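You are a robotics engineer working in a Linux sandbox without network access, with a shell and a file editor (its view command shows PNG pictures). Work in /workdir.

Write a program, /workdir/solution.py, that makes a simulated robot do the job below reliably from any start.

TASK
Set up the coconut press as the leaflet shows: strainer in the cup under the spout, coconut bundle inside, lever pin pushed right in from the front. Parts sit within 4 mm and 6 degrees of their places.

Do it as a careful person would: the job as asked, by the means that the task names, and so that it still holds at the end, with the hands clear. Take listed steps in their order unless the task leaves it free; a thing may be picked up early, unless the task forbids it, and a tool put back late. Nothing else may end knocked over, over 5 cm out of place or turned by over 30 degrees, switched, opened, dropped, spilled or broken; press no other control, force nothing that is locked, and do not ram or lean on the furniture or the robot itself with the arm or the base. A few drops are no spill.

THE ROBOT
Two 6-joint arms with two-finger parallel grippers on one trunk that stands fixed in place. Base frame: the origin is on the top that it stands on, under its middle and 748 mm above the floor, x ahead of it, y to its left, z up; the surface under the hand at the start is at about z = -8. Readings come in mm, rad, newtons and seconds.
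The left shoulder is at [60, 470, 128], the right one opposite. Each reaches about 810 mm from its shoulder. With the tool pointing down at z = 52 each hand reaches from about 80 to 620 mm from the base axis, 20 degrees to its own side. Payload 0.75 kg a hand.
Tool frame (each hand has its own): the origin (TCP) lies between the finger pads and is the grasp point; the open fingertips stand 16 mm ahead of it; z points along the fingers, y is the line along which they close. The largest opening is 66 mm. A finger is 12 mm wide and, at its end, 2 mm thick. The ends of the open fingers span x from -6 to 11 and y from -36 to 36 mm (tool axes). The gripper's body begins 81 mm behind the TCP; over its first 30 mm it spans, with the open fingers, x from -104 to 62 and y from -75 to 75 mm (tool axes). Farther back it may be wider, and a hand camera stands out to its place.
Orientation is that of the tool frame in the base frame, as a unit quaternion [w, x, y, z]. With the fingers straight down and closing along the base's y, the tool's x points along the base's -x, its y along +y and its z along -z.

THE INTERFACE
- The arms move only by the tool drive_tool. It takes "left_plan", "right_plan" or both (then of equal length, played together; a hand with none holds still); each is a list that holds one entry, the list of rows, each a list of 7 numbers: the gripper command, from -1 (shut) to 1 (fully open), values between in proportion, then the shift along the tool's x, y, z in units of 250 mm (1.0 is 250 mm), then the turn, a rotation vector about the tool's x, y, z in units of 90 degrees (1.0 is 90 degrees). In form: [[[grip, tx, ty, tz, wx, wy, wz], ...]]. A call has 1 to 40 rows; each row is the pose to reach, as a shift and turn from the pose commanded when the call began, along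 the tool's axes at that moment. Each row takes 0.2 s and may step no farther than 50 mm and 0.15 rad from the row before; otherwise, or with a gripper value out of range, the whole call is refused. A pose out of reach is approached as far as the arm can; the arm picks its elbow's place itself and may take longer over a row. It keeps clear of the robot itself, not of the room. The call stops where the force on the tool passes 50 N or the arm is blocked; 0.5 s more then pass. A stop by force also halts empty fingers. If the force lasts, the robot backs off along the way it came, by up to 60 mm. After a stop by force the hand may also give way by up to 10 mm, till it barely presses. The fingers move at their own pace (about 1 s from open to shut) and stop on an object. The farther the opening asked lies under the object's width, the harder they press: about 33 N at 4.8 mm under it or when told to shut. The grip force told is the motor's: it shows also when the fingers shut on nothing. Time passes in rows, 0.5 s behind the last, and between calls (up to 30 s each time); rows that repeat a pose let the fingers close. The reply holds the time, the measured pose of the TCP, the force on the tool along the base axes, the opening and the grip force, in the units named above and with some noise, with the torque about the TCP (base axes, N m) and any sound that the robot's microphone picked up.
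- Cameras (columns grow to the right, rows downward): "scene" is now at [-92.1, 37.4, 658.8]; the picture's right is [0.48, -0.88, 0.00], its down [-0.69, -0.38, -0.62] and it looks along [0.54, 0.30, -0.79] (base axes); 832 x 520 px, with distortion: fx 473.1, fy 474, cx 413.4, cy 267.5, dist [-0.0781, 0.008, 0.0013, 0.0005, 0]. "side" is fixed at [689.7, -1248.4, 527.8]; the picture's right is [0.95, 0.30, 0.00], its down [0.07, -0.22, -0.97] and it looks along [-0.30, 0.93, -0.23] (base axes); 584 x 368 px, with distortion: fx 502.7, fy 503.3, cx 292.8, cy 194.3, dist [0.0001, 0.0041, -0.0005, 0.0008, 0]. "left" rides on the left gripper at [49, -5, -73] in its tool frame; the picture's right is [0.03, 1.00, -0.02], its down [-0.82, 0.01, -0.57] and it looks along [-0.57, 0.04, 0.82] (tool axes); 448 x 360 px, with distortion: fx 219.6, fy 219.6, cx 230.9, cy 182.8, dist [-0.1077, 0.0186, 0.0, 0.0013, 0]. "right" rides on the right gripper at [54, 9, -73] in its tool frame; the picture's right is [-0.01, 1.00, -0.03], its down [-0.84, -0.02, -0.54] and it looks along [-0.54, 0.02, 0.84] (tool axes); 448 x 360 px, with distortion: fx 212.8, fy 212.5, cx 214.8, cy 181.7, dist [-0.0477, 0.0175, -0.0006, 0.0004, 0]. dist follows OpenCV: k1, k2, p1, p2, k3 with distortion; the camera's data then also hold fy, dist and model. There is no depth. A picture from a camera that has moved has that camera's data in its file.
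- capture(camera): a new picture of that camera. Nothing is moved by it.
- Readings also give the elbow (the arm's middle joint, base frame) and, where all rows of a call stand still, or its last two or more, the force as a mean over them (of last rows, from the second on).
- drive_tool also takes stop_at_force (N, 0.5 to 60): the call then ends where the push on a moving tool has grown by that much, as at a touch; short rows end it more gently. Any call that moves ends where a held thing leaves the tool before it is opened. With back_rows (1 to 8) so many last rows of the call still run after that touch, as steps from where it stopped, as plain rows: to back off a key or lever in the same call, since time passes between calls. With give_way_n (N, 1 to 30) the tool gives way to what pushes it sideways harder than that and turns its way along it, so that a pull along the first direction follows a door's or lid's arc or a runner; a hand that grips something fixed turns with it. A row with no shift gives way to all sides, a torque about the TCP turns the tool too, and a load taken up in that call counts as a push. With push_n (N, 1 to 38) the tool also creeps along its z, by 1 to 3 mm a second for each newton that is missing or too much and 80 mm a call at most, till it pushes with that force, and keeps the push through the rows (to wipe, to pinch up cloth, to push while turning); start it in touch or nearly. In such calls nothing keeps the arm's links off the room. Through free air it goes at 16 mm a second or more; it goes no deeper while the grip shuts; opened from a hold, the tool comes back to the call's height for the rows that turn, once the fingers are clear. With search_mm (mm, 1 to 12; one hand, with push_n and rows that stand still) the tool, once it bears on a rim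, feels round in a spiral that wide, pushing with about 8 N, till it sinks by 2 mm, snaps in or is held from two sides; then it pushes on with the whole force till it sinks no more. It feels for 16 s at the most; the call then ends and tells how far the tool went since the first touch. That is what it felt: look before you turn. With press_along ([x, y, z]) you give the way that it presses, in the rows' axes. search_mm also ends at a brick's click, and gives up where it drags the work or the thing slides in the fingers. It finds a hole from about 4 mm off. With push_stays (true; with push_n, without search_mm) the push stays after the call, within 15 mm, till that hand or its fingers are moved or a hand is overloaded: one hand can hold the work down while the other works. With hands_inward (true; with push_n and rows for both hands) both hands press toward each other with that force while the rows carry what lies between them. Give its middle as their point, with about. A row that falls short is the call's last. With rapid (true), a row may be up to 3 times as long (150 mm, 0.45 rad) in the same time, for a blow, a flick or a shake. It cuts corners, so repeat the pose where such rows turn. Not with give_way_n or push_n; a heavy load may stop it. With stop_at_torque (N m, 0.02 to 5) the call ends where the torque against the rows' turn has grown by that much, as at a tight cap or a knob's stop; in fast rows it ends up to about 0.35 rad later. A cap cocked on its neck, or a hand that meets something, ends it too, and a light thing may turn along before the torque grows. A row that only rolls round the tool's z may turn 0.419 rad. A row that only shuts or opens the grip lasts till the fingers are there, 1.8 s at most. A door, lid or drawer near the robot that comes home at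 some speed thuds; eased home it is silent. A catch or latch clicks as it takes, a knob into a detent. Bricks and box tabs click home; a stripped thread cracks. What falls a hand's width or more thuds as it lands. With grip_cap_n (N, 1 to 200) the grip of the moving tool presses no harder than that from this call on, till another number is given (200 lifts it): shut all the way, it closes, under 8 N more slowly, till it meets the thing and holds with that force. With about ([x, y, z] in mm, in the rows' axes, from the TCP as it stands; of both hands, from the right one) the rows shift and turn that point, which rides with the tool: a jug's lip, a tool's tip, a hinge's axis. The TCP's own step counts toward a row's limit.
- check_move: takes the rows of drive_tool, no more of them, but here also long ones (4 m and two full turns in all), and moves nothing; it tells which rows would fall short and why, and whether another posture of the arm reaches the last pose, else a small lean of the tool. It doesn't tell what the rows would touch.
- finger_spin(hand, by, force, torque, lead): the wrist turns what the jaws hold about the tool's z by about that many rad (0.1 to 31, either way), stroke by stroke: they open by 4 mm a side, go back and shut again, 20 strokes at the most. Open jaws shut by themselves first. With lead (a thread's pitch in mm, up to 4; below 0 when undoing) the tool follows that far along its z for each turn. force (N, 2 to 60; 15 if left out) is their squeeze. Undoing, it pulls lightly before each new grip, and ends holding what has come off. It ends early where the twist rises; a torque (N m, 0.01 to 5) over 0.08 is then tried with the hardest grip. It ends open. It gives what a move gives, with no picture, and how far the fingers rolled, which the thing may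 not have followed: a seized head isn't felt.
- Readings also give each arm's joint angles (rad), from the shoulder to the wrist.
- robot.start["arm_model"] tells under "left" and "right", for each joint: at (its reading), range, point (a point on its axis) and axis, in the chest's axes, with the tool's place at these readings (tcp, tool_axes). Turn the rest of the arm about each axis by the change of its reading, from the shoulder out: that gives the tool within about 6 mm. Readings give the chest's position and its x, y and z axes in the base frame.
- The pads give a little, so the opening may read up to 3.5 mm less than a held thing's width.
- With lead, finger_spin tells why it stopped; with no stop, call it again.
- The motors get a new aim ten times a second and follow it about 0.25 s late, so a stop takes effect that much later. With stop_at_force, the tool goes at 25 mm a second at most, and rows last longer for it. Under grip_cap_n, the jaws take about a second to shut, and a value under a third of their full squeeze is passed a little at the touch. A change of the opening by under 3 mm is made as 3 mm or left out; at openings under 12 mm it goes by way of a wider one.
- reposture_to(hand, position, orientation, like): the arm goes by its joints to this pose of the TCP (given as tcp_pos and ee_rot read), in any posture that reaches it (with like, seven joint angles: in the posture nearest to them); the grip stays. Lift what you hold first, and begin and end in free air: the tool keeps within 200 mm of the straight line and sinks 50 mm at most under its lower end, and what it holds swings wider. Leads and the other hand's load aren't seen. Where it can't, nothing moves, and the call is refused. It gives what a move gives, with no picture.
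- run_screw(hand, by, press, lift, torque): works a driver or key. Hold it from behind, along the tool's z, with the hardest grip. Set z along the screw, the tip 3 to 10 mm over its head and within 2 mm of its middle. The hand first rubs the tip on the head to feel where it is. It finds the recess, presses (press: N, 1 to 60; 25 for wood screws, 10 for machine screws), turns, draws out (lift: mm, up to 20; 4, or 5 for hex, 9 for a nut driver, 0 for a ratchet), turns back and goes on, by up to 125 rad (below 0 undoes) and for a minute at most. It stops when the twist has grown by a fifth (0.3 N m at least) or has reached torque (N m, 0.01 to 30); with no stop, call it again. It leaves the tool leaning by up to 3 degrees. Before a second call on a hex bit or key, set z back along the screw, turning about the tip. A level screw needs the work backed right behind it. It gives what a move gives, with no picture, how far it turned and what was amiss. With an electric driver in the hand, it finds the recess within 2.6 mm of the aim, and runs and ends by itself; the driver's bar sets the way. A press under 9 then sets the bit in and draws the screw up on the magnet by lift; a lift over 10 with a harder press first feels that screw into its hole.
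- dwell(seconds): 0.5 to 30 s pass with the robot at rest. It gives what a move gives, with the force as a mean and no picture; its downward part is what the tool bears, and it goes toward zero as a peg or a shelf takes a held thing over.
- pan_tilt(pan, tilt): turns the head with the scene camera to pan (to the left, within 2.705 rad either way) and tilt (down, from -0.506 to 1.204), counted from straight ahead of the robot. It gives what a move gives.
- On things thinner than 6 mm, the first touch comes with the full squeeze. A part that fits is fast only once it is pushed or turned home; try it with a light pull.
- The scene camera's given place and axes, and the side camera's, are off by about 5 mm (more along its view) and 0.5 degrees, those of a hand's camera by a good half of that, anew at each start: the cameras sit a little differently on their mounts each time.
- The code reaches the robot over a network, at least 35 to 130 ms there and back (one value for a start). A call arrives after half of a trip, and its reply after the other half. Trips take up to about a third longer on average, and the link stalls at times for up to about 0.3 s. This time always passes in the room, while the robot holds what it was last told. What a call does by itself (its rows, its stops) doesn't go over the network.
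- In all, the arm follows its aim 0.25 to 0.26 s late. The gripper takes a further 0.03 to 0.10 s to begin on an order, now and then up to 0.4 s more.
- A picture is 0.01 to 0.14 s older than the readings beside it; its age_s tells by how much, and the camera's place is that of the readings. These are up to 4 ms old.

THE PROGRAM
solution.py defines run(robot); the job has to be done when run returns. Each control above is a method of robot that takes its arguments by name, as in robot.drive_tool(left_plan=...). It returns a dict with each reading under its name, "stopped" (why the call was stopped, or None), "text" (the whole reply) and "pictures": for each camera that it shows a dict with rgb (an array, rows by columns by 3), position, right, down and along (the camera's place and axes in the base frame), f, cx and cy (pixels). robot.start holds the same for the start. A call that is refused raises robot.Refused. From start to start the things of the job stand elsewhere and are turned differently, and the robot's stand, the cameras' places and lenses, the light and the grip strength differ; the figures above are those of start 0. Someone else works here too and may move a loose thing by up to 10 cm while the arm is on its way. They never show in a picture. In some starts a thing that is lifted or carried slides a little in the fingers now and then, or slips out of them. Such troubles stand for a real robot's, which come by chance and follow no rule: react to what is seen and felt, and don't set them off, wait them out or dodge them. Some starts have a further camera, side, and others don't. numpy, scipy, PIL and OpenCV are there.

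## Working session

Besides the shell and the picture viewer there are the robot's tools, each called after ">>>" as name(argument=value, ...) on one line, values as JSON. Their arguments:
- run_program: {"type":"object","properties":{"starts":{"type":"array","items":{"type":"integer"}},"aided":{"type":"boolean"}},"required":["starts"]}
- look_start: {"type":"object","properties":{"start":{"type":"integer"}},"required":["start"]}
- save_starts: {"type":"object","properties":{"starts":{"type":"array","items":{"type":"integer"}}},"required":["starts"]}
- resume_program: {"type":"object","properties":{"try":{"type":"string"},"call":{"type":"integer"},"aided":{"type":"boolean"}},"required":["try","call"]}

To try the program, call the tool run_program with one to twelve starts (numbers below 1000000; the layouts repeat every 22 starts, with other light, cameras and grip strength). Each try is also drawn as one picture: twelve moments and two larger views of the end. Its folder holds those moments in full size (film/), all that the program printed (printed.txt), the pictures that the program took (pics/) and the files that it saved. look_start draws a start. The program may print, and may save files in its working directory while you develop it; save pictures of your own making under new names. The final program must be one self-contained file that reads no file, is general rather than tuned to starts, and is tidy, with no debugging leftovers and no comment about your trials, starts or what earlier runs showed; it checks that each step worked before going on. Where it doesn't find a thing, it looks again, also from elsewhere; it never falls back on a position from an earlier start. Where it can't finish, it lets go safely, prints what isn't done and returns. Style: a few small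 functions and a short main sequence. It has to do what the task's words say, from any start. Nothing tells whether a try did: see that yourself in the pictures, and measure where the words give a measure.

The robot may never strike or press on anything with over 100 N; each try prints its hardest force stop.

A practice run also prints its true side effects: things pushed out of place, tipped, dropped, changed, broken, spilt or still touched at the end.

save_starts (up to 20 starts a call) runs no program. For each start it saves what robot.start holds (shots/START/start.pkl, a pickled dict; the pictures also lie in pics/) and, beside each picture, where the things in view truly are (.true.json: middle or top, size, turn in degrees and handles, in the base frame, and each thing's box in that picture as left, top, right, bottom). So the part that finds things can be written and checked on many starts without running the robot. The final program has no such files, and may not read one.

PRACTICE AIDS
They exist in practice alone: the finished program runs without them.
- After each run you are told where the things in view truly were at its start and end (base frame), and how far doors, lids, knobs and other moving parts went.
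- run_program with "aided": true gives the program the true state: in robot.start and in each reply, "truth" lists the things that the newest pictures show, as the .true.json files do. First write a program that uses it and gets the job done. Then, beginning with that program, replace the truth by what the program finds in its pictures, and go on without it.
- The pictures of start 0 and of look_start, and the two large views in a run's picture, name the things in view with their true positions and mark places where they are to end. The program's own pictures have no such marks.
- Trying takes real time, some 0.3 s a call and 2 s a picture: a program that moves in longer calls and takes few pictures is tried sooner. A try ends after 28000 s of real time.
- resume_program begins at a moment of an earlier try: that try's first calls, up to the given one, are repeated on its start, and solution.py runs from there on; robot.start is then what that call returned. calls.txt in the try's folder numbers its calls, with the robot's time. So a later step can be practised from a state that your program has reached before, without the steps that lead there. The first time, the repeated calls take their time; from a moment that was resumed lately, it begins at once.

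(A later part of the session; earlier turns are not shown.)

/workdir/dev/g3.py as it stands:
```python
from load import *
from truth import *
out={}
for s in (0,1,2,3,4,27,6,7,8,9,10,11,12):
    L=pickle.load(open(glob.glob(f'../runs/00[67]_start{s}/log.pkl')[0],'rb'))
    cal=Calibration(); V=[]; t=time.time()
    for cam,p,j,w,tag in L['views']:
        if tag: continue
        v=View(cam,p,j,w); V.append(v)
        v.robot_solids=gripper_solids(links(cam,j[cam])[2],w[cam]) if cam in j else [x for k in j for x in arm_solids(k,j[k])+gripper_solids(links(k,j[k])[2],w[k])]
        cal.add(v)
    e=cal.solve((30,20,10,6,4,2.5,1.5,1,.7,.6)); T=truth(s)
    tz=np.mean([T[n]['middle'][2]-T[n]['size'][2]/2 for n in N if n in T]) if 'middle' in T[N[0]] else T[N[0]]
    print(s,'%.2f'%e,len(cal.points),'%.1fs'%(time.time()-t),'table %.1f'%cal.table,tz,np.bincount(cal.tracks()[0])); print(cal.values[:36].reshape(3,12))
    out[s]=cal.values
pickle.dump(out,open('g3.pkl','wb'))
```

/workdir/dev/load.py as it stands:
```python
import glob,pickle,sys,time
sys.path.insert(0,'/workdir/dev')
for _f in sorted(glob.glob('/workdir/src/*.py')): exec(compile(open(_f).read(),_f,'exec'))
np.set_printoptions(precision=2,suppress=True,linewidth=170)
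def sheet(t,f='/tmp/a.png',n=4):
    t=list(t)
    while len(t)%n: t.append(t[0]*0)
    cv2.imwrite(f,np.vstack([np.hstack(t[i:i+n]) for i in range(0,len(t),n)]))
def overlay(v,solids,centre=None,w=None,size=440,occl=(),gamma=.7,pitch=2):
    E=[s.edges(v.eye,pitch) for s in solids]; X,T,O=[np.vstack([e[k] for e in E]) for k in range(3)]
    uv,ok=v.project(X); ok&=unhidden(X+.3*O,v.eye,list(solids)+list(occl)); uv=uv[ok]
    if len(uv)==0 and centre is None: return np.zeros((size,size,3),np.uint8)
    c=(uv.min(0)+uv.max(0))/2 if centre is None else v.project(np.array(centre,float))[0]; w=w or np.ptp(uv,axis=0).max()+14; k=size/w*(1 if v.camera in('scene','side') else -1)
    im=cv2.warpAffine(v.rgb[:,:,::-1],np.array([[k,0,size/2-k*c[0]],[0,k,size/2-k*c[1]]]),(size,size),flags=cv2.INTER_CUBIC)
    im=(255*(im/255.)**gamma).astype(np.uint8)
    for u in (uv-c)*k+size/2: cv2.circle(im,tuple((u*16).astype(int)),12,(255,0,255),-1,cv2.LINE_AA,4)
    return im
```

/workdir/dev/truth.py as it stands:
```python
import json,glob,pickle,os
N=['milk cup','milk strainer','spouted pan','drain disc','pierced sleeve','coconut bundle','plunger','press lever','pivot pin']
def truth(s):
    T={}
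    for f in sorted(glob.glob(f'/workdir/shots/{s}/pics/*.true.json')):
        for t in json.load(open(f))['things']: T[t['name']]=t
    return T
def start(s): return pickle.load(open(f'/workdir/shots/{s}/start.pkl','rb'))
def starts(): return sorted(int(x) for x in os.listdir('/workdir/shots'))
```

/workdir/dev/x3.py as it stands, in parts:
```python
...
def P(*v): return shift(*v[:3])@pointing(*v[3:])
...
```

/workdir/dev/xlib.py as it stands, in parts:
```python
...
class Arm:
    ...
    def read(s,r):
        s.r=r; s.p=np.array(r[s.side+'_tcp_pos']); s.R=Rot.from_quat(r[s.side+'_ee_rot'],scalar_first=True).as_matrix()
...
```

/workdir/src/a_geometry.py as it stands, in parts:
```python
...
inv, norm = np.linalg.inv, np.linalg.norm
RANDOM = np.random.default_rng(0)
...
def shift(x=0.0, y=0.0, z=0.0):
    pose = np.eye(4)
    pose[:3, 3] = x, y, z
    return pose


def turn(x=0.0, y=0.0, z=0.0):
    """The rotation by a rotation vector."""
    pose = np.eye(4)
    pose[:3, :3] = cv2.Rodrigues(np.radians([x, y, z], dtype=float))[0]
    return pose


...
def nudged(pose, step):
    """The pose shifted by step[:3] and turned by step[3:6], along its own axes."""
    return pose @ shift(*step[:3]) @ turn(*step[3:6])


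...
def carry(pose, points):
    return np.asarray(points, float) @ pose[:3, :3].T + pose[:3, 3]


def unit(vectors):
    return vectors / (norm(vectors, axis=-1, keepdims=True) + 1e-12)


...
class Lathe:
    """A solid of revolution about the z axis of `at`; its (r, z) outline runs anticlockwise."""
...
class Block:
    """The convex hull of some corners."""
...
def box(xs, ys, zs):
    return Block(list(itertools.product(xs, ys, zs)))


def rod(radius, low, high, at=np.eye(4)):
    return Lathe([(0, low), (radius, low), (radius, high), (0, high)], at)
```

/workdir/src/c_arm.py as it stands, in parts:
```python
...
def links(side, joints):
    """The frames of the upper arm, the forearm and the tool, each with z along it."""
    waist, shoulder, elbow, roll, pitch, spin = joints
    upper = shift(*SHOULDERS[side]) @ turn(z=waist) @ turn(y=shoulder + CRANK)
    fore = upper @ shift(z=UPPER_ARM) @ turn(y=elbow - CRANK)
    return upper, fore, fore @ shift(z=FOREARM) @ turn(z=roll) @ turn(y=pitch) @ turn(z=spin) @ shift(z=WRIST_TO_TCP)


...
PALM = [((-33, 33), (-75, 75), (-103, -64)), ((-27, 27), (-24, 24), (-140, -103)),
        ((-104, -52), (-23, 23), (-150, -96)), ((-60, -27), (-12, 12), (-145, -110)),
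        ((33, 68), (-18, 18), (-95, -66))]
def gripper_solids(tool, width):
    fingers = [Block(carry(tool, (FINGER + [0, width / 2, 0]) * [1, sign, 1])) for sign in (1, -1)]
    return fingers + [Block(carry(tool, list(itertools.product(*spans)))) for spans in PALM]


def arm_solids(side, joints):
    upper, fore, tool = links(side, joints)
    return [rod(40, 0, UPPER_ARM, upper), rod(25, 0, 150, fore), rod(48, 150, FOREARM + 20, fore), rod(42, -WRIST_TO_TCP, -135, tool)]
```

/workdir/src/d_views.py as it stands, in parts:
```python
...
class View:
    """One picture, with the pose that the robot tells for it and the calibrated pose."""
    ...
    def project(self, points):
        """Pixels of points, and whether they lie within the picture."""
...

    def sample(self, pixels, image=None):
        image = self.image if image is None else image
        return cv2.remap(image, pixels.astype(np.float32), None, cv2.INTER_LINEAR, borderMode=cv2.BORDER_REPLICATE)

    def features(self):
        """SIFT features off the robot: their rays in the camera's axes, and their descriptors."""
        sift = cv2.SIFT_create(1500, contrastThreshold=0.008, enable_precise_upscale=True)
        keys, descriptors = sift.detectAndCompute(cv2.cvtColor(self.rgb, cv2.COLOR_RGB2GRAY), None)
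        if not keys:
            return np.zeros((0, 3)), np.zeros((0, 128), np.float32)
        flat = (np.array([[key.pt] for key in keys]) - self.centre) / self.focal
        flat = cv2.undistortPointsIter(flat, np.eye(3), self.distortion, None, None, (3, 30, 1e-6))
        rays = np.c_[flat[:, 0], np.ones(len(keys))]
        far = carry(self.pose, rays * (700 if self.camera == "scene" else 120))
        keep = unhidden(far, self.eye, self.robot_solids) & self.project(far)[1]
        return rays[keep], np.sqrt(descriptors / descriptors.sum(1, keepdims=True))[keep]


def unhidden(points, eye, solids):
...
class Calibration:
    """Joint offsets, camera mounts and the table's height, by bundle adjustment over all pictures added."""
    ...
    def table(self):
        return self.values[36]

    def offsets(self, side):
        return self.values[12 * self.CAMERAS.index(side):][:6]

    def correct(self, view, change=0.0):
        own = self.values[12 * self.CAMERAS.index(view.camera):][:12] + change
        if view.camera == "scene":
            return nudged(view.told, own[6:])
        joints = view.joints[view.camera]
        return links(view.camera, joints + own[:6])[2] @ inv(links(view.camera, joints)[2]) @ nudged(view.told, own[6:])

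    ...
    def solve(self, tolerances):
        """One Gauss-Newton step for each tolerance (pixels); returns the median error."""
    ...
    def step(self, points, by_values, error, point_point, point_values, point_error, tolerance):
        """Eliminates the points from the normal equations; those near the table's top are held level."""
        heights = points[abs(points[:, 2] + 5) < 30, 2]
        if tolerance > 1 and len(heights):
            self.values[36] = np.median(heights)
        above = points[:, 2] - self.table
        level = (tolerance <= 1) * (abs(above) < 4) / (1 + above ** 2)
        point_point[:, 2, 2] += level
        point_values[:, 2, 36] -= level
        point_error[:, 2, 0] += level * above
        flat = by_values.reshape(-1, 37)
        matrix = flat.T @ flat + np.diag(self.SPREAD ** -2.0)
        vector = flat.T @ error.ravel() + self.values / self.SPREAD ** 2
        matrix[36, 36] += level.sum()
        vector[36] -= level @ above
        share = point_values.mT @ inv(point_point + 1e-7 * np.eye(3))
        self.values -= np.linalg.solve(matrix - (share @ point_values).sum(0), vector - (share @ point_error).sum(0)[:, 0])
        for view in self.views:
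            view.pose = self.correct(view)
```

View /tmp/a.png

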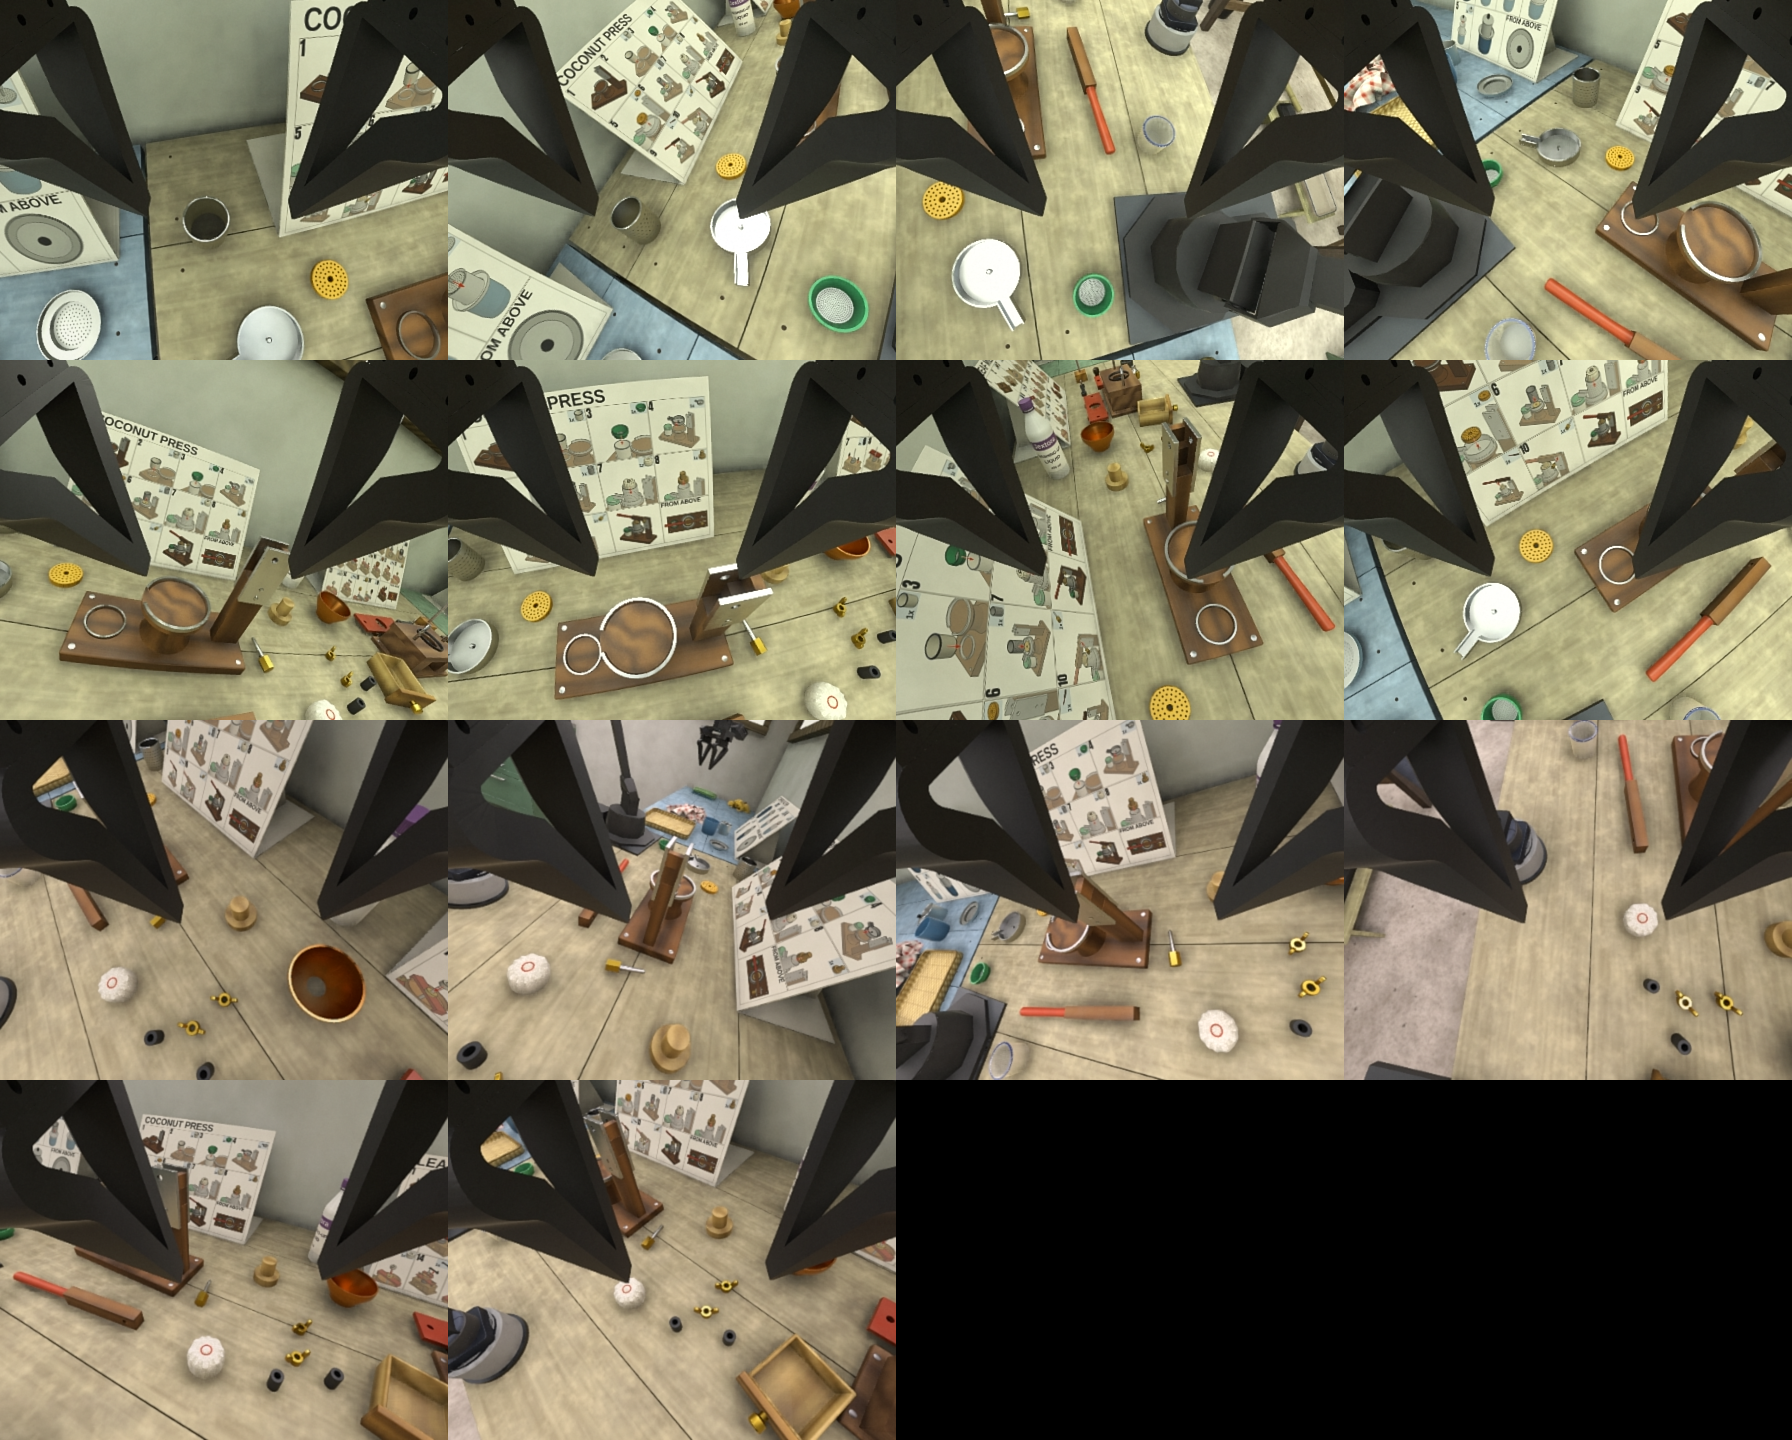

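```bash
cd /workdir/dev && sed -i 's/w\[cam\]) if cam in j/w[cam])[:3] if cam in j/' g3.py && python g3.py
```

```text
0 0.30 636 2.7s table -4.5 {'name': 'milk cup', 'centre': [89.0, 266.0, 15.0], 'size': [55.0, 55.0, 45.0], 'yaw': 96.0, 'tilt': 0, 'foot_top_z': [-8.0, 37.0], 'box': [253, 224, 269, 242]} [ 75 166 121 142 236 260 161 261 288 209 296 141 217 242 193 163]
[[ 0.73 -0.01 -0.68 -1.29 -0.29 -2.39  2.74  0.41 -2.82 -0.51  0.12 -0.  ]
 [-1.48 -0.12 -0.75  4.97 -0.7   0.36 -3.87  1.65 -0.99 -0.18 -0.07 -0.08]
 [-0.   -0.   -0.   -0.   -0.   -0.    1.91 -2.64 -9.66  0.3  -0.08 -0.41]]
1 0.33 420 2.4s table -5.2 {'name': 'milk cup', 'centre': [118.0, 324.0, 17.0], 'size': [57.0, 57.0, 47.0], 'yaw': 44.0, 'tilt': 0, 'foot_top_z': [-6.0, 41.0], 'box': [298, 268, 321, 290]} [ 50 112  80  72 143 143 120 120 173 132 203  46 158 155 279 246]
[[-1.05  0.2  -0.21  2.32 -2.79 -0.64  1.45  1.49  1.26 -0.03  0.21  0.05]
 [-0.45  0.02 -0.05  0.7  -1.78  1.84 -1.69  2.86 -4.38  0.16 -0.13 -0.06]
 [ 0.    0.    0.    0.    0.    0.    5.15 -6.02 -6.96  0.37  0.    0.69]]
2 0.30 549 2.9s table -4.9 {'name': 'milk cup', 'centre': [323.0, 382.0, 18.0], 'size': [57.0, 57.0, 46.0], 'yaw': -126.0, 'tilt': 0, 'foot_top_z': [-5.0, 41.0], 'box': [210, 230, 240, 263]} [ 44 191  65  70 186 231 170 173 236 201 292 116 280 264 287 243]
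[[-0.27  0.51 -0.78  0.73  0.83 -3.16 -1.69  1.58 -6.36 -0.06 -0.21 -0.13]
 [-0.31 -0.02  0.14  0.81 -0.11  2.12 -2.75  1.79 -3.94 -0.03 -0.14  0.01]
 [-0.   -0.   -0.   -0.   -0.   -0.   -3.04  3.13 -3.02 -0.26  0.27 -0.41]]
3 0.31 324 2.6s table -2.7 {'name': 'milk cup', 'centre': [122.0, 306.0, 24.0], 'size': [62.0, 62.0, 50.0], 'yaw': -101.0, 'tilt': 0, 'foot_top_z': [-1.0, 49.0], 'box': [157, 238, 180, 263]} [  6  64  11  25 158 119  94  61 160 138 209  79 204 162 204 149]
[[ 0.31  0.24  0.24 -2.07 -0.65 -2.81  0.06 -2.59 -0.14 -0.27 -0.07 -0.12]
 [-2.11 -0.03  0.3   4.54  1.79 -2.79 -1.19  0.91  4.63 -0.06  0.05  0.03]
 [ 0.    0.    0.    0.    0.    0.   -6.05  9.1   7.7  -0.33  0.47  0.36]]
4 0.29 572 2.5s table -3.1 {'name': 'milk cup', 'centre': [168.0, 338.0, 22.0], 'size': [58.0, 58.0, 48.0], 'yaw': -88.0, 'tilt': 0, 'foot_top_z': [-2.0, 45.0], 'box': [292, 260, 323, 299]} [ 74 172 111 100 155 195 169 209 232 205 261 106 211 207 286 244]
[[-1.61  0.38 -0.17  4.08  0.31 -1.85 -2.76  0.2  -3.39  0.18  0.11  0.12]
 [-1.17 -0.02  0.12  2.92  1.48 -1.76 -2.39  0.54  3.16 -0.02 -0.35 -0.2 ]
 [ 0.    0.    0.    0.    0.    0.   -3.41  3.13 -1.83  0.02  0.07  0.03]]
27 0.26 448 2.6s table -0.5 {'name': 'milk cup', 'centre': [189.0, 387.0, 23.0], 'size': [59.0, 59.0, 48.0], 'yaw': -96.0, 'tilt': 0, 'foot_top_z': [-1.0, 47.0], 'box': [299, 217, 321, 240]} [ 42 102  32  57 125 168  82 125 198 146 232 112 217 194 236 230]
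[[-0.43  0.33 -0.42  1.95  1.05 -0.02  0.68  4.93  0.86 -0.03  0.08  0.05]
 [-0.05 -0.21  0.15  0.86 -0.67  2.7   2.12  1.93  3.33 -0.27  0.18  0.11]
 [ 0.    0.    0.    0.    0.    0.    0.78  8.93  3.29  0.3  -0.25  0.52]]
6 0.35 460 2.6s table -0.5 {'name': 'milk cup', 'centre': [165.0, 252.0, 22.0], 'size': [55.0, 55.0, 45.0], 'yaw': -112.0, 'tilt': 0, 'foot_top_z': [0.0, 45.0], 'box': [204, 244, 223, 265]} [ 19 130  16  48 160 191 108 102 206 159 241 112 253 184 289 233]
[[ -0.22   0.06   0.19   1.75  -1.72   2.78   0.51  -1.94  -1.96  -0.11   0.13   0.11]
 [ -0.26   0.27  -0.9    2.12  -1.77  -1.3   -4.32  -1.09  -2.06  -0.05  -0.12  -0.05]
 [  0.     0.     0.     0.     0.     0.     5.55 -12.94  -2.    -0.05  -0.08  -0.06]]
7 0.33 339 2.5s table -1.8 {'name': 'milk cup', 'centre': [252.0, 308.0, 14.0], 'size': [56.0, 56.0, 46.0], 'yaw': -103.0, 'tilt': 0, 'foot_top_z': [-9.0, 37.0], 'box': [294, 240, 329, 280]} [  9  78  23  26 181 151  79  75 128 139 235  54 145 129 216 189]
[[ 2.23 -0.33 -0.46 -2.75  3.91  0.76  3.59 -0.56 -1.75  0.06  0.14  0.08]
 [ 0.49 -0.51 -0.13  1.   -1.66 -4.06 -2.51  0.42  0.2   0.25  0.13  0.05]
 [ 0.    0.    0.    0.    0.    0.    5.95 -2.67  3.75  0.33 -0.45 -0.97]]
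8 0.26 378 2.6s table -3.4 {'name': 'milk cup', 'centre': [92.0, 329.0, 18.0], 'size': [56.0, 56.0, 46.0], 'yaw': 134.0, 'tilt': 0, 'foot_top_z': [-5.0, 40.0], 'box': [145, 207, 164, 231]} [ 37  90  16  23 140 126  67  84 134 136 185  60 175 146 228 220]
[[ 1.26 -0.12 -0.58 -4.88 -0.74  2.13  0.43  1.92 -5.31 -0.01 -0.3  -0.19]
 [ 0.11  0.22 -0.17 -1.69  0.3   0.68  1.06  3.28  0.24 -0.1   0.3   0.2 ]
 [-0.   -0.   -0.   -0.   -0.   -0.    9.16  2.33 -0.81 -0.02 -0.15  0.28]]
9 0.26 358 2.8s table -2.9 {'name': 'milk cup', 'centre': [243.0, 381.0, 21.0], 'size': [58.0, 58.0, 47.0], 'yaw': -67.0, 'tilt': 0, 'foot_top_z': [-3.0, 45.0], 'box': [275, 230, 302, 259]} [  6  78  19  29 137 124  76  52 146 109 205  64 171 162 217 204]
[[ 0.51  0.13 -0.33 -2.21  0.76  1.75 -2.73  1.31  0.39 -0.11  0.06  0.12]
 [-0.17 -0.04  0.16 -0.74  1.15  1.46 -3.64  2.85  1.37  0.14  0.09  0.09]
 [-0.   -0.   -0.   -0.   -0.   -0.   -1.42  4.28  8.73 -0.13  0.1   0.65]]
10 0.24 455 2.4s table -3.2 {'name': 'milk cup', 'centre': [226.0, 358.0, 18.0], 'size': [62.0, 62.0, 51.0], 'yaw': -28.0, 'tilt': 0, 'foot_top_z': [-8.0, 43.0], 'box': [299, 239, 327, 271]} [101 147  81  78 140 137 110 172  87  73 131  37 170 117 239 210]
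[[-0.21  0.34  0.39  0.37 -1.03 -0.28  0.21  1.47  6.53  0.24  0.03  0.02]
 [-0.15  0.37  0.39  0.38 -0.72 -1.99 -3.24 -0.29 -6.86 -0.27  0.1   0.08]
 [ 0.    0.    0.    0.    0.    0.    0.02  3.67  0.71  0.06 -0.11  0.29]]
11 0.29 423 2.8s table -2.0 {'name': 'milk cup', 'centre': [197.0, 365.0, 14.0], 'size': [55.0, 55.0, 45.0], 'yaw': -82.0, 'tilt': 0, 'foot_top_z': [-8.0, 37.0], 'box': [315, 254, 349, 292]} [ 42 122  44  73 176 163  86 128 154 108 187  74 196 155 273 271]
[[ 0.59 -0.12  0.19 -0.77 -0.1  -3.74 -2.22  5.49  1.82  0.01 -0.07 -0.06]
 [-0.41 -0.21  0.22  2.19 -1.52 -1.08 -2.07  2.93 -3.58  0.2   0.01  0.02]
 [ 0.    0.    0.    0.    0.    0.    4.51 -3.82 -2.05 -0.08  0.05  0.04]]
12 0.33 563 2.6s table -4.8 {'name': 'milk cup', 'centre': [235.0, 367.0, 17.0], 'size': [56.0, 56.0, 46.0], 'yaw': 176.0, 'tilt': 0, 'foot_top_z': [-6.0, 40.0], 'box': [227, 212, 250, 237]} [ 31 109  75  67 201 223 122 145 278 207 348 137 328 274 275 224]
[[ 2.24  0.05 -0.38 -4.43  4.07  2.24  0.37  0.02 -1.23 -0.14  0.07  0.05]
 [ 0.91 -0.08  0.04 -0.46 -0.45 -2.66 -0.15  1.28 -2.56 -0.08 -0.24 -0.13]
 [-0.   -0.   -0.   -0.   -0.   -0.    1.87 -2.93 -1.74  0.17  0.14 -0.42]]
```

```bash
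cd /workdir/dev && cat >> load.py <<'E'
STARTS=(0,1,2,3,4,27,6,7,8,9,10,11,12)
def survey_of(s,values=None):
    L=pickle.load(open(glob.glob(f'/workdir/runs/00[67]_start{s}/log.pkl')[0],'rb')); cal=Calibration(); V=[]
    cal.values=pickle.load(open('/workdir/dev/g3.pkl','rb'))[s]
    for cam,p,j,w,tag in L['views']:
        if tag: continue
        v=View(cam,p,j,w); V.append(v); v.pose=cal.correct(v); jj={k:j[k]+cal.offsets(k) for k in j}
        v.robot_solids=gripper_solids(links(cam,jj[cam])[2],w[cam])[:3] if cam in j else [x for k in j for x in arm_solids(k,jj[k])+gripper_solids(links(k,jj[k])[2],w[k])]
    return cal,V
E
cat > t.py <<'E'
from load import *
T=[]
for s in (7,11,10,0,6,3):
    cal,V=survey_of(s)
    for v in (V[2],V[11]):
        tool=links(v.camera,v.joints[v.camera]+cal.offsets(v.camera))[2]
        T.append(overlay(v,v.robot_solids[:2],carry(tool,[0,0,10]),200,size=600,pitch=1)[150:450])
sheet(T,n=2)
E
python t.py
```

```text
(no output)
```

View /tmp/a.png

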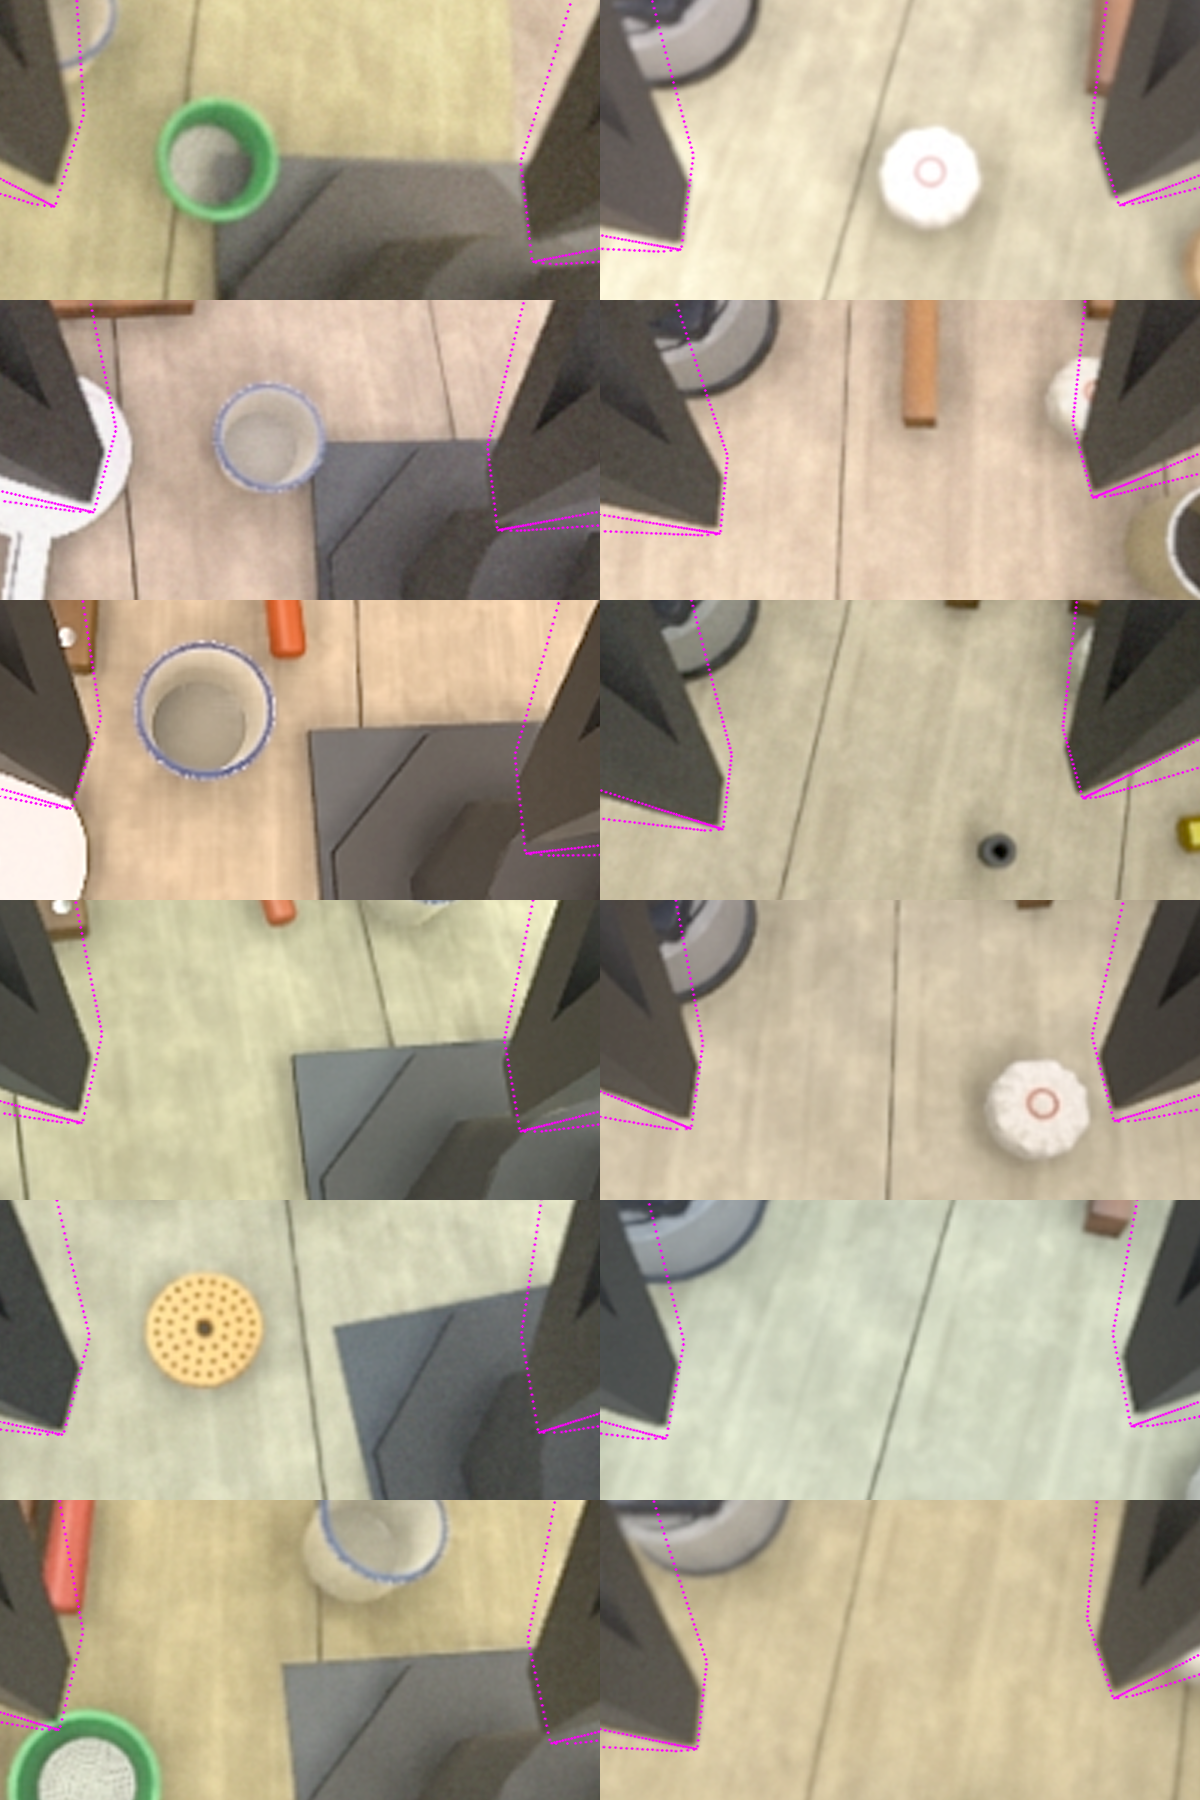

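```bash
cd /workdir/dev && cat > t.py <<'E'
from load import *
for s in (7,11,10,0,3):
    cal,V=survey_of(s)
    for v in V: cal.add(v)
    cal.solve((1.5,1.2,1.1,1.1)); P=cal.points; z=P[:,2]
    print(s,cal.table,np.histogram(z,np.arange(-14,10,1))[0])
    q=P[abs(z+4)<8]; A=np.c_[np.ones(len(q)),(q[:,0]-300)/100,(q[:,1]-100)/100]; print(np.linalg.lstsq(A,q[:,2])[0])
    if s==7: print(q[np.argsort(q[:,1])].round(0).astype(int).tolist())
E
python t.py
```

```text
7 0.0 [ 0  0  0  1  1  8 23 25  9  6  1  1  2  2  0  1  0  1  1  1  0  2  0]
[-6.11  0.57  0.31]
[[529, -274, -7], [448, -269, -7], [336, -247, -8], [311, -240, -7], [470, -234, -8], [350, -231, -8], [378, -225, -7], [384, -221, -8], [406, -206, -8], [389, -204, -7], [299, -201, -7], [377, -197, -7], [261, -196, -10], [418, -195, -5], [281, -193, -7], [343, -192, -7], [268, -190, -7], [393, -190, -8], [393, -190, -8], [405, -184, -3], [397, -167, -9], [505, -166, -7], [288, -166, -6], [253, -160, -8], [277, -158, -7], [277, -158, -7], [240, -146, -7], [336, -145, -7], [284, -129, -7], [263, -127, -7], [257, -123, -8], [308, -122, -6], [245, -119, -6], [258, -114, -7], [286, -111, -7], [253, -106, -5], [287, -102, -7], [488, -101, -11], [246, -94, -6], [246, -94, -7], [220, -78, -7], [291, -62, -9], [303, -60, -7], [318, -58, 3], [341, -56, -5], [380, -41, -1], [334, -34, -6], [217, -33, -6], [263, -20, -5], [232, 42, -7], [161, 118, -7], [140, 122, -6], [174, 126, -7], [65, 153, -7], [179, 159, -8], [220, 162, -6], [124, 168, -8], [171, 206, -8], [187, 233, -9], [148, 239, -5], [522, 260, -1], [191, 269, -5], [526, 300, -4], [372, 306, 1], [372, 311, 0], [163, 313, -8], [223, 407, -7], [280, 424, -6], [218, 427, -5], [354, 474, -7], [370, 484, -7], [349, 492, -6], [352, 495, -4], [218, 500, -7], [229, 503, -6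], [318, 519, -7], [415, 527, -5], [385, 530, -3], [353, 533, -5], [439, 543, -5], [321, 569, -1]]
11 0.0 [ 0  0  0  3  6 21 51 20  5  2  4  3  0  0  0  1  1  0  0  0  0  1  0]
[-7.15  0.32  0.02]
10 0.0 [ 1 30 68 53 32 15  4  1  1  4  0  0  1  0  0  2  0  0  0  0  2  2  0]
[-9.43 -0.2  -0.35]
0 0.0 [  0   0   0   0   1   1   5  20  96 180  66  16   4   2   3   2   0   0   0   1   3   0   0]
[-4.64  0.19  0.16]
3 0.0 [ 0  0  0  0  0  0  0  3  6 16 31 25 15  4  2  0  0  1  0  0  0  1  0]
[-2.98 -0.5   0.08]
```

```bash
cd /workdir/dev && cat > t.py <<'E'
from truth import *
import numpy as np, collections
D=collections.defaultdict(list)
for s in starts():
    for n,t in truth(s).items():
        c=t.get('centre')
        if n not in N and c and -50<c[0]<750 and -380<c[1]<720: D[n].append((s,*[int(x) for x in c[:2]],*[int(x) for x in t['size']]))
for n,v in D.items():
    v=np.array(v); print(n,len(v),v.min(0)[1:],v.max(0)[1:])
print([x[:3] for n in D if 'bottle' in n or 'liquid' in n for x in D[n]])
for n in N: print(n,sorted({truth(s)[n]['tilt'] for s in starts() if n in truth(s)}))
E
python t.py
```

```text
powder drawer 27 [ 177 -379   85  107   43] [ 318 -283   99  121   49]
spacer 28 [ 169 -330   17   16   26] [ 291 -201   19   18   30]
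picture leaflet 8 [564 182 412 189 260] [613 225 440 202 278]
copper hopper 35 [ 376 -378   83   83   54] [ 486 -245   97   97   62]
wing nut 29 [ 248 -281   35   16   20] [ 420 -194   41   18   23]
washing-up liquid 15 [ 142 -302   60   60  202] [668 665  60  60 202]
drip plate 6 [301 670  82  82  15] [410 709  94  94  17]
[(1, 435, -269), (2, 567, 471), (9, 169, -268), (11, 494, -219), (14, 207, -302), (16, 487, 665), (17, 142, -252), (20, 504, -259), (23, 435, -269), (26, 668, 426), (27, 529, 589), (31, 169, -268), (33, 494, -219), (36, 207, -302), (38, 487, 665)]
milk cup [0]
milk strainer [0]
spouted pan [0]
drain disc [0]
pierced sleeve [0]
coconut bundle [0]
plunger [0]
press lever [0]
pivot pin [90]
```

```bash
cd /workdir
cat > src/b_things.py <<'E'


# ---------------------------------------------------------------- the press and its parts, at nominal size

def marking(radius, at):
    return Lathe([(0, 0), (radius, 0), (0, 0.05)], at)


def hexagon(radius, xs):
    return Block([(x, radius * np.cos(a), radius * np.sin(a)) for x in xs for a in np.radians(range(0, 360, 60))])


SHAPES = {
    "press": [box((-145, 140), (-60, 60), (0, 22)), box((82, 132), (-11.8, 11.8), (22, 174)),
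              Lathe([(28, 22), (31, 22), (31, 28), (28, 28)], shift(-98.3)),
              Lathe([(0, 22), (41, 22), (36, 28), (36, 70), (53, 84), (53, 99), (49, 99), (49, 92), (0, 92)]),
              box((105, 132), (-11.8, 11.8), (174, 203.5)), box((120.8, 132), (-11.8, 11.8), (203.5, 226)),
              *[box((82, 132), (11.8 * k, 17.8 * k), (133.5, 233)) for k in (1, -1)],
              *[marking(4.5, shift(100.3, 17.8 * k, 218) @ turn(x=-90 * k)) for k in (1, -1)],
              *[marking(4.3, shift(x, y, 22.5)) for x in (-133, 128) for y in (-48, 48)]],
    "cup": [Lathe([(0, 0), (25.7, 0), (29.5, 48), (27.4, 48), (23.5, 4), (0, 4)])],
    "strainer": [Lathe([(0, 0), (23.5, 0), (26, 11), (29, 11), (29, 24), (26.8, 24), (20, 2), (0, 2)])],
    "pan": [Lathe([(0, 0), (46, 0), (46, 22), (43.5, 22), (43.5, 4), (0, 4)]), rod(3.6, 4, 10),
            box((-88, -45), (-9.7, 9.7), (0, 11))],
    "disc": [Lathe([(4.8, 0), (29, 0), (29, 12), (4.8, 12)])],
    "sleeve": [Lathe([(30.2, 0), (32.4, 0), (32.4, 75), (30.2, 75)])],
    "bundle": [Lathe([(0, 0), (20, 0), (26, 7), (27.3, 17), (25.7, 30), (22, 36), (12, 38), (0, 38)]),
               marking(6.5, shift(z=39.6)), marking(8, shift(z=39.5))],
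    "plunger": [Lathe([(0, 0), (29, 0), (29, 20), (16, 20), (16, 55.5), (0, 55.5)])],
    "lever": [box((60, 210), (-11, 11), (-14, 14)), rod(8.6, -75, 60, turn(y=90)),
              *[marking(4.6, shift(190, 11 * k) @ turn(x=-90 * k)) for k in (1, -1)]],
    "pin": [hexagon(11, (-13, 13)), Lathe([(0, 13), (3.5, 13), (3.5, 53), (2, 57), (0, 57)], turn(y=90))],
    "bottle": [Lathe([(0, 0), (30, 0), (30, 135), (24, 158), (13, 176), (13, 180), (15, 180), (15, 202), (0, 202)])],
}


class Thing:
    """Some solids at a pose and a size."""

    def __init__(self, solids, pose=np.eye(4), size=1.0):
        self.solids, self.pose, self.size = solids, pose, size
        self.frame = pose @ np.diag([size, size, size, 1])
        self.back = inv(self.frame)
        self.hull = carry(self.frame, np.vstack([solid.hull for solid in solids]))

    @property
    def place(self):
        return self.pose[:3, 3]

    def at(self, pose, growth=0.0):
        return Thing(self.solids, pose, self.size * (1 + growth))

    def distance(self, points):
        local = carry(self.back, points)
        return self.size * np.min([solid.distance(local) for solid in self.solids], 0)

    def hides(self, points, eye):
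        return ~unhidden(carry(self.back, points), carry(self.back, eye), self.solids)

    def edges(self, eye, pitch):
        """The points and tangents of the edges that the thing doesn't hide itself."""
        eye = carry(self.back, eye)
        points, tangents, outward = np.concatenate([solid.edges(eye, pitch) for solid in self.solids], 1)
        seen = unhidden(points + 0.3 * outward, eye, self.solids)
        return carry(self.frame, points[seen]), tangents[seen] @ self.pose[:3, :3].T
E
cat > src/e_fit.py <<'E'


# ---------------------------------------------------------------- fitting a thing's edges to pictures

OFFSETS = np.arange(-160, 161) * 0.25


def edge_evidence(view, thing, others, pivot):
    """For each visible edge point: where the picture has edges across it, and how it moves with the pose."""
    pitch = norm(thing.place - view.eye) / view.focal[0] * 3
    points, tangents = thing.edges(view.eye, max(pitch, np.ptp(thing.hull, axis=0).max() / 60))
    seen = view.sees(points, others)
    if seen.sum() < 5:
        return np.zeros((0, len(OFFSETS)), np.float32), np.zeros((0, 7))
    points, tangents = points[seen], tangents[seen]
    pixels = view.project(points)[0]
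    along = unit(view.project(points + 0.1 * tangents)[0] - pixels)
    across = along[:, ::-1] * [1, -1]
    by_shift = np.stack([((view.project(points + 0.1 * axis)[0] - pixels) * across).sum(1) * 10 for axis in pivot[:3, :3].T], 1)
    arms = carry(inv(pivot), points)
    slopes = np.c_[by_shift, np.radians(np.cross(arms, by_shift)), (arms * by_shift).sum(1)]
    line = pixels[:, None] + OFFSETS[:, None] * across[:, None]
    before, middle, after = (view.sample(line + k * along[:, None]) for k in (-1.2, 0, 1.2))
    rise = norm(ndimage.correlate1d(before + middle + after, [-1, -1, 0, 0, 0, 1, 1], 1), axis=2) / 7.5
    clean = np.maximum(rise - 0.5 * norm(after - before, axis=2) - 1, 0)
    return (rise == ndimage.maximum_filter1d(rise, 7, 1)) * clean / (clean + 4), slopes


def fit(thing, views, spread, others=(), pivot=None):
    """The thing moved onto its edges, and the share of them that the pictures confirm.

    `spread` tells how far it may be off: along and about the axes of `pivot`, and in relative size.
    """
    spread = np.r_[spread, np.zeros(7 - len(spread))] + 1e-9
    pivot = thing.pose if pivot is None else pivot
    total, width, support = np.zeros(7), spread, 0.0
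    for _ in range(3):
        peaks, slopes = map(np.vstack, zip(*[edge_evidence(view, thing, others, pivot) for view in views]))
        if len(peaks) < 12:
            return thing, 0.0
        step, rows = np.zeros(7), np.arange(len(peaks), dtype=np.float32)
        trials = RANDOM.normal(size=(500, 7)) * width
        for _ in range(7):
            blur = np.clip(0.4 * (trials @ slopes[::5].T).std(0).mean(), 0.6, 2.5)
            ridge = cv2.GaussianBlur(peaks, (0, 1), 4 * blur) * 10 * blur
            columns = ((trials @ slopes.T - OFFSETS[0]) * 4).astype(np.float32)
            shares = cv2.remap(np.minimum(ridge, 1).astype(np.float32), columns, rows + 0 * columns, cv2.INTER_LINEAR).mean(1)
            best = np.argsort(0.004 * (((total + trials) / spread) ** 2).sum(1) - shares)[:25]
            step, support = trials[best[:10]].mean(0), shares[best[0]]
            mixes = RANDOM.normal(size=(225, 25)) / 4.5
            trials = np.vstack([trials[best], step + mixes @ (trials[best] - step)])
        moved = nudged(pivot, step)
        thing, pivot = thing.at(moved @ inv(pivot) @ thing.pose, step[6]), moved
        total, width = total + step, width * 0.4
    return thing, support
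E
python - <<'E'
p='/workdir/src/d_views.py'; s=open(p).read()
s=s.replace('''    def sample(self, pixels, image=None):
        image = self.image if image is None else image
        return cv2.remap(image, pixels.astype(np.float32), None, cv2.INTER_LINEAR, borderMode=cv2.BORDER_REPLICATE)
''','''    def sees(self, points, others=()):
        seen = self.project(points)[1]
        seen[seen] = unhidden(points[seen], self.eye, [*self.robot_solids, *others])
        return seen

    def sample(self, pixels):
        return cv2.remap(self.image, pixels.astype(np.float32), None, cv2.INTER_CUBIC, borderMode=cv2.BORDER_REPLICATE)
''')
s=s.replace('''        keep = unhidden(far, self.eye, self.robot_solids) & self.project(far)[1]
''','''        keep = self.sees(far)
''')
s=s.replace('''        if tolerance > 1 and len(heights):''','''        if tolerance >= 1 and len(heights):''')
open(p,'w').write(s)
E
cd dev && cat >> load.py <<'E'
from truth import N,truth
PARTS9=['cup','strainer','pan','disc','sleeve','bundle','plunger','lever','pin']
def true_thing(k,t,size):
    c=np.array(t['centre'],float); th=Thing(SHAPES[k],turn(z=t['yaw']+(90 if k=='pin' else 0)),size); h=Thing(SHAPES[k],size=size).hull
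    return th.at(shift(*(c-carry(th.pose,(h.min(0)+h.max(0))/2)))@th.pose)
def true_things(s):
    T=truth(s); size=max(T['press lever']['size'])/286
    return {k:true_thing(k,T[n],size) for k,n in zip(PARTS9,N) if n in T}
def overlay(v,things,centre=None,w=None,size=300,others=(),gamma=.75,pitch=2.5,robot=True):
    X=np.vstack([t.edges(v.eye,pitch)[0] for t in things]); uv,ok=v.project(X)
    uv=uv[v.sees(X,others) if robot else ok]
    if len(uv)==0 and centre is None: return np.zeros((size,size,3),np.uint8)
    c=(uv.min(0)+uv.max(0))/2 if centre is None else v.project(np.array(centre,float))[0]; w=w or np.ptp(uv,axis=0).max()+20; k=size/w*(1 if v.camera in('scene','side') else -1)
    im=cv2.warpAffine(v.rgb[:,:,::-1],np.array([[k,0,size/2-k*c[0]],[0,k,size/2-k*c[1]]]),(size,size),flags=cv2.INTER_CUBIC)
    im=(255*(im/255.)**gamma).astype(np.uint8)
    for u in (uv-c)*k+size/2: cv2.circle(im,tuple((u*16).astype(int)),12,(255,0,255),-1,cv2.LINE_AA,4)
    return im
E
cat > t.py <<'E'
from load import *
for s in STARTS[:6]:
    cal,V=survey_of(s); T=true_things(s); t=time.time(); out=[]
    for k,th in T.items():
        f,sc=fit(th,V,(4,4,3,0,0,2,.01),[o for o in T.values() if o is not th])
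        out.append('%s %.2f %s %.3f'%(k[:3],sc,(f.place-th.place).round(1),f.size/th.size))
    print(s,'%.1fs'%(time.time()-t),' | '.join(out))
E
python t.py
```

```text
0 2.1s cup 0.45 [ 3.8  2.9 -1.1] 1.015 | str 0.54 [4.3 0.  1.8] 1.011 | pan 0.56 [3.6 1.7 2.4] 0.999 | dis 0.74 [4.1 2.  3. ] 0.984 | sle 0.59 [3.1 2.4 3.9] 0.996 | bun 0.36 [5.7 1.4 1.4] 1.011 | plu 0.53 [6.1 3.6 3.3] 0.988 | lev 0.49 [4.2 0.7 0. ] 1.002 | pin 0.43 [5.5 2.8 3.1] 0.997
1 2.0s cup 0.44 [8.6 0.7 0.6] 1.006 | str 0.53 [ 9.   0.2 -1.3] 1.012 | pan 0.52 [ 9.8 -0.9 -0.8] 1.005 | dis 0.63 [ 9.6 -1.3 -0.6] 0.991 | sle 0.57 [ 9.6 -0.1 -0.8] 1.006 | bun 0.38 [ 6.7 -2.7  0.1] 1.010 | plu 0.48 [ 8.5 -1.2 -0.5] 0.991 | lev 0.51 [8.9 0.1 1.1] 1.003 | pin 0.41 [ 6.8 -1.3  1.2] 0.997
2 2.1s cup 0.52 [ 0.4 -0.1  0.4] 1.006 | str 0.59 [ 0.8 -0.6 -1.8] 1.012 | pan 0.51 [-0.3 -0.  -1.1] 1.008 | dis 0.72 [ 0.6  0.4 -1. ] 0.991 | sle 0.55 [ 0.6 -0.6 -1.4] 1.003 | bun 0.49 [-0.1 -0.6  3.9] 1.003 | plu 0.54 [ 0.3  0.2 -0.2] 0.988 | lev 0.67 [-0.2 -0.3 -0.3] 1.002 | pin 0.41 [ 0.4 -1.1  0.1] 0.996
3 2.0s cup 0.52 [ 0.6 -2.1  0.2] 1.000 | str 0.60 [ 0.5 -2.8 -2. ] 1.010 | pan 0.50 [ 0.6 -3.1 -1.9] 0.999 | dis 0.67 [ 1.2 -3.5 -2.1] 0.985 | sle 0.50 [ 0.5 -4.  -3.1] 0.995 | bun 0.43 [-3.5 -0.5  1.1] 0.999 | plu 0.57 [-0.9 -0.6  0.2] 0.985 | lev 0.60 [-0.3 -2.5 -2.2] 0.994 | pin 0.37 [-3.6 -1.2 -1.1] 0.991
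4 2.2s cup 0.45 [-2.3  1.9 -0.8] 1.003 | str 0.54 [-0.7  1.  -4.4] 1.006 | pan 0.51 [-1.4  0.8 -1.9] 1.003 | dis 0.53 [-3.3  0.2 -1.4] 0.996 | sle 0.46 [-2.5 -0.1 -3.5] 0.993 | bun 0.36 [-3.6  0.5  2. ] 1.005 | plu 0.57 [-1.7 -0.1 -1.5] 0.992 | lev 0.54 [-2.   1.3  0.3] 1.002 | pin 0.42 [-5.5  1.4  0.1] 0.991
27 1.8s cup 0.61 [-0.8  1.5  1.6] 1.006 | str 0.65 [-1.4  1.9  0. ] 1.012 | pan 0.56 [-0.3  0.6  1. ] 1.000 | dis 0.63 [-0.9  2.9  0.8] 0.989 | sle 0.60 [-0.5  2.8  0.2] 0.997 | bun 0.53 [0.6 1.7 2.8] 1.002 | plu 0.64 [-0.9  2.5  0.2] 0.986 | lev 0.63 [-0.7  0.5  0.5] 0.997 | pin 0.45 [-0.8  2.5  0.7] 0.994
```

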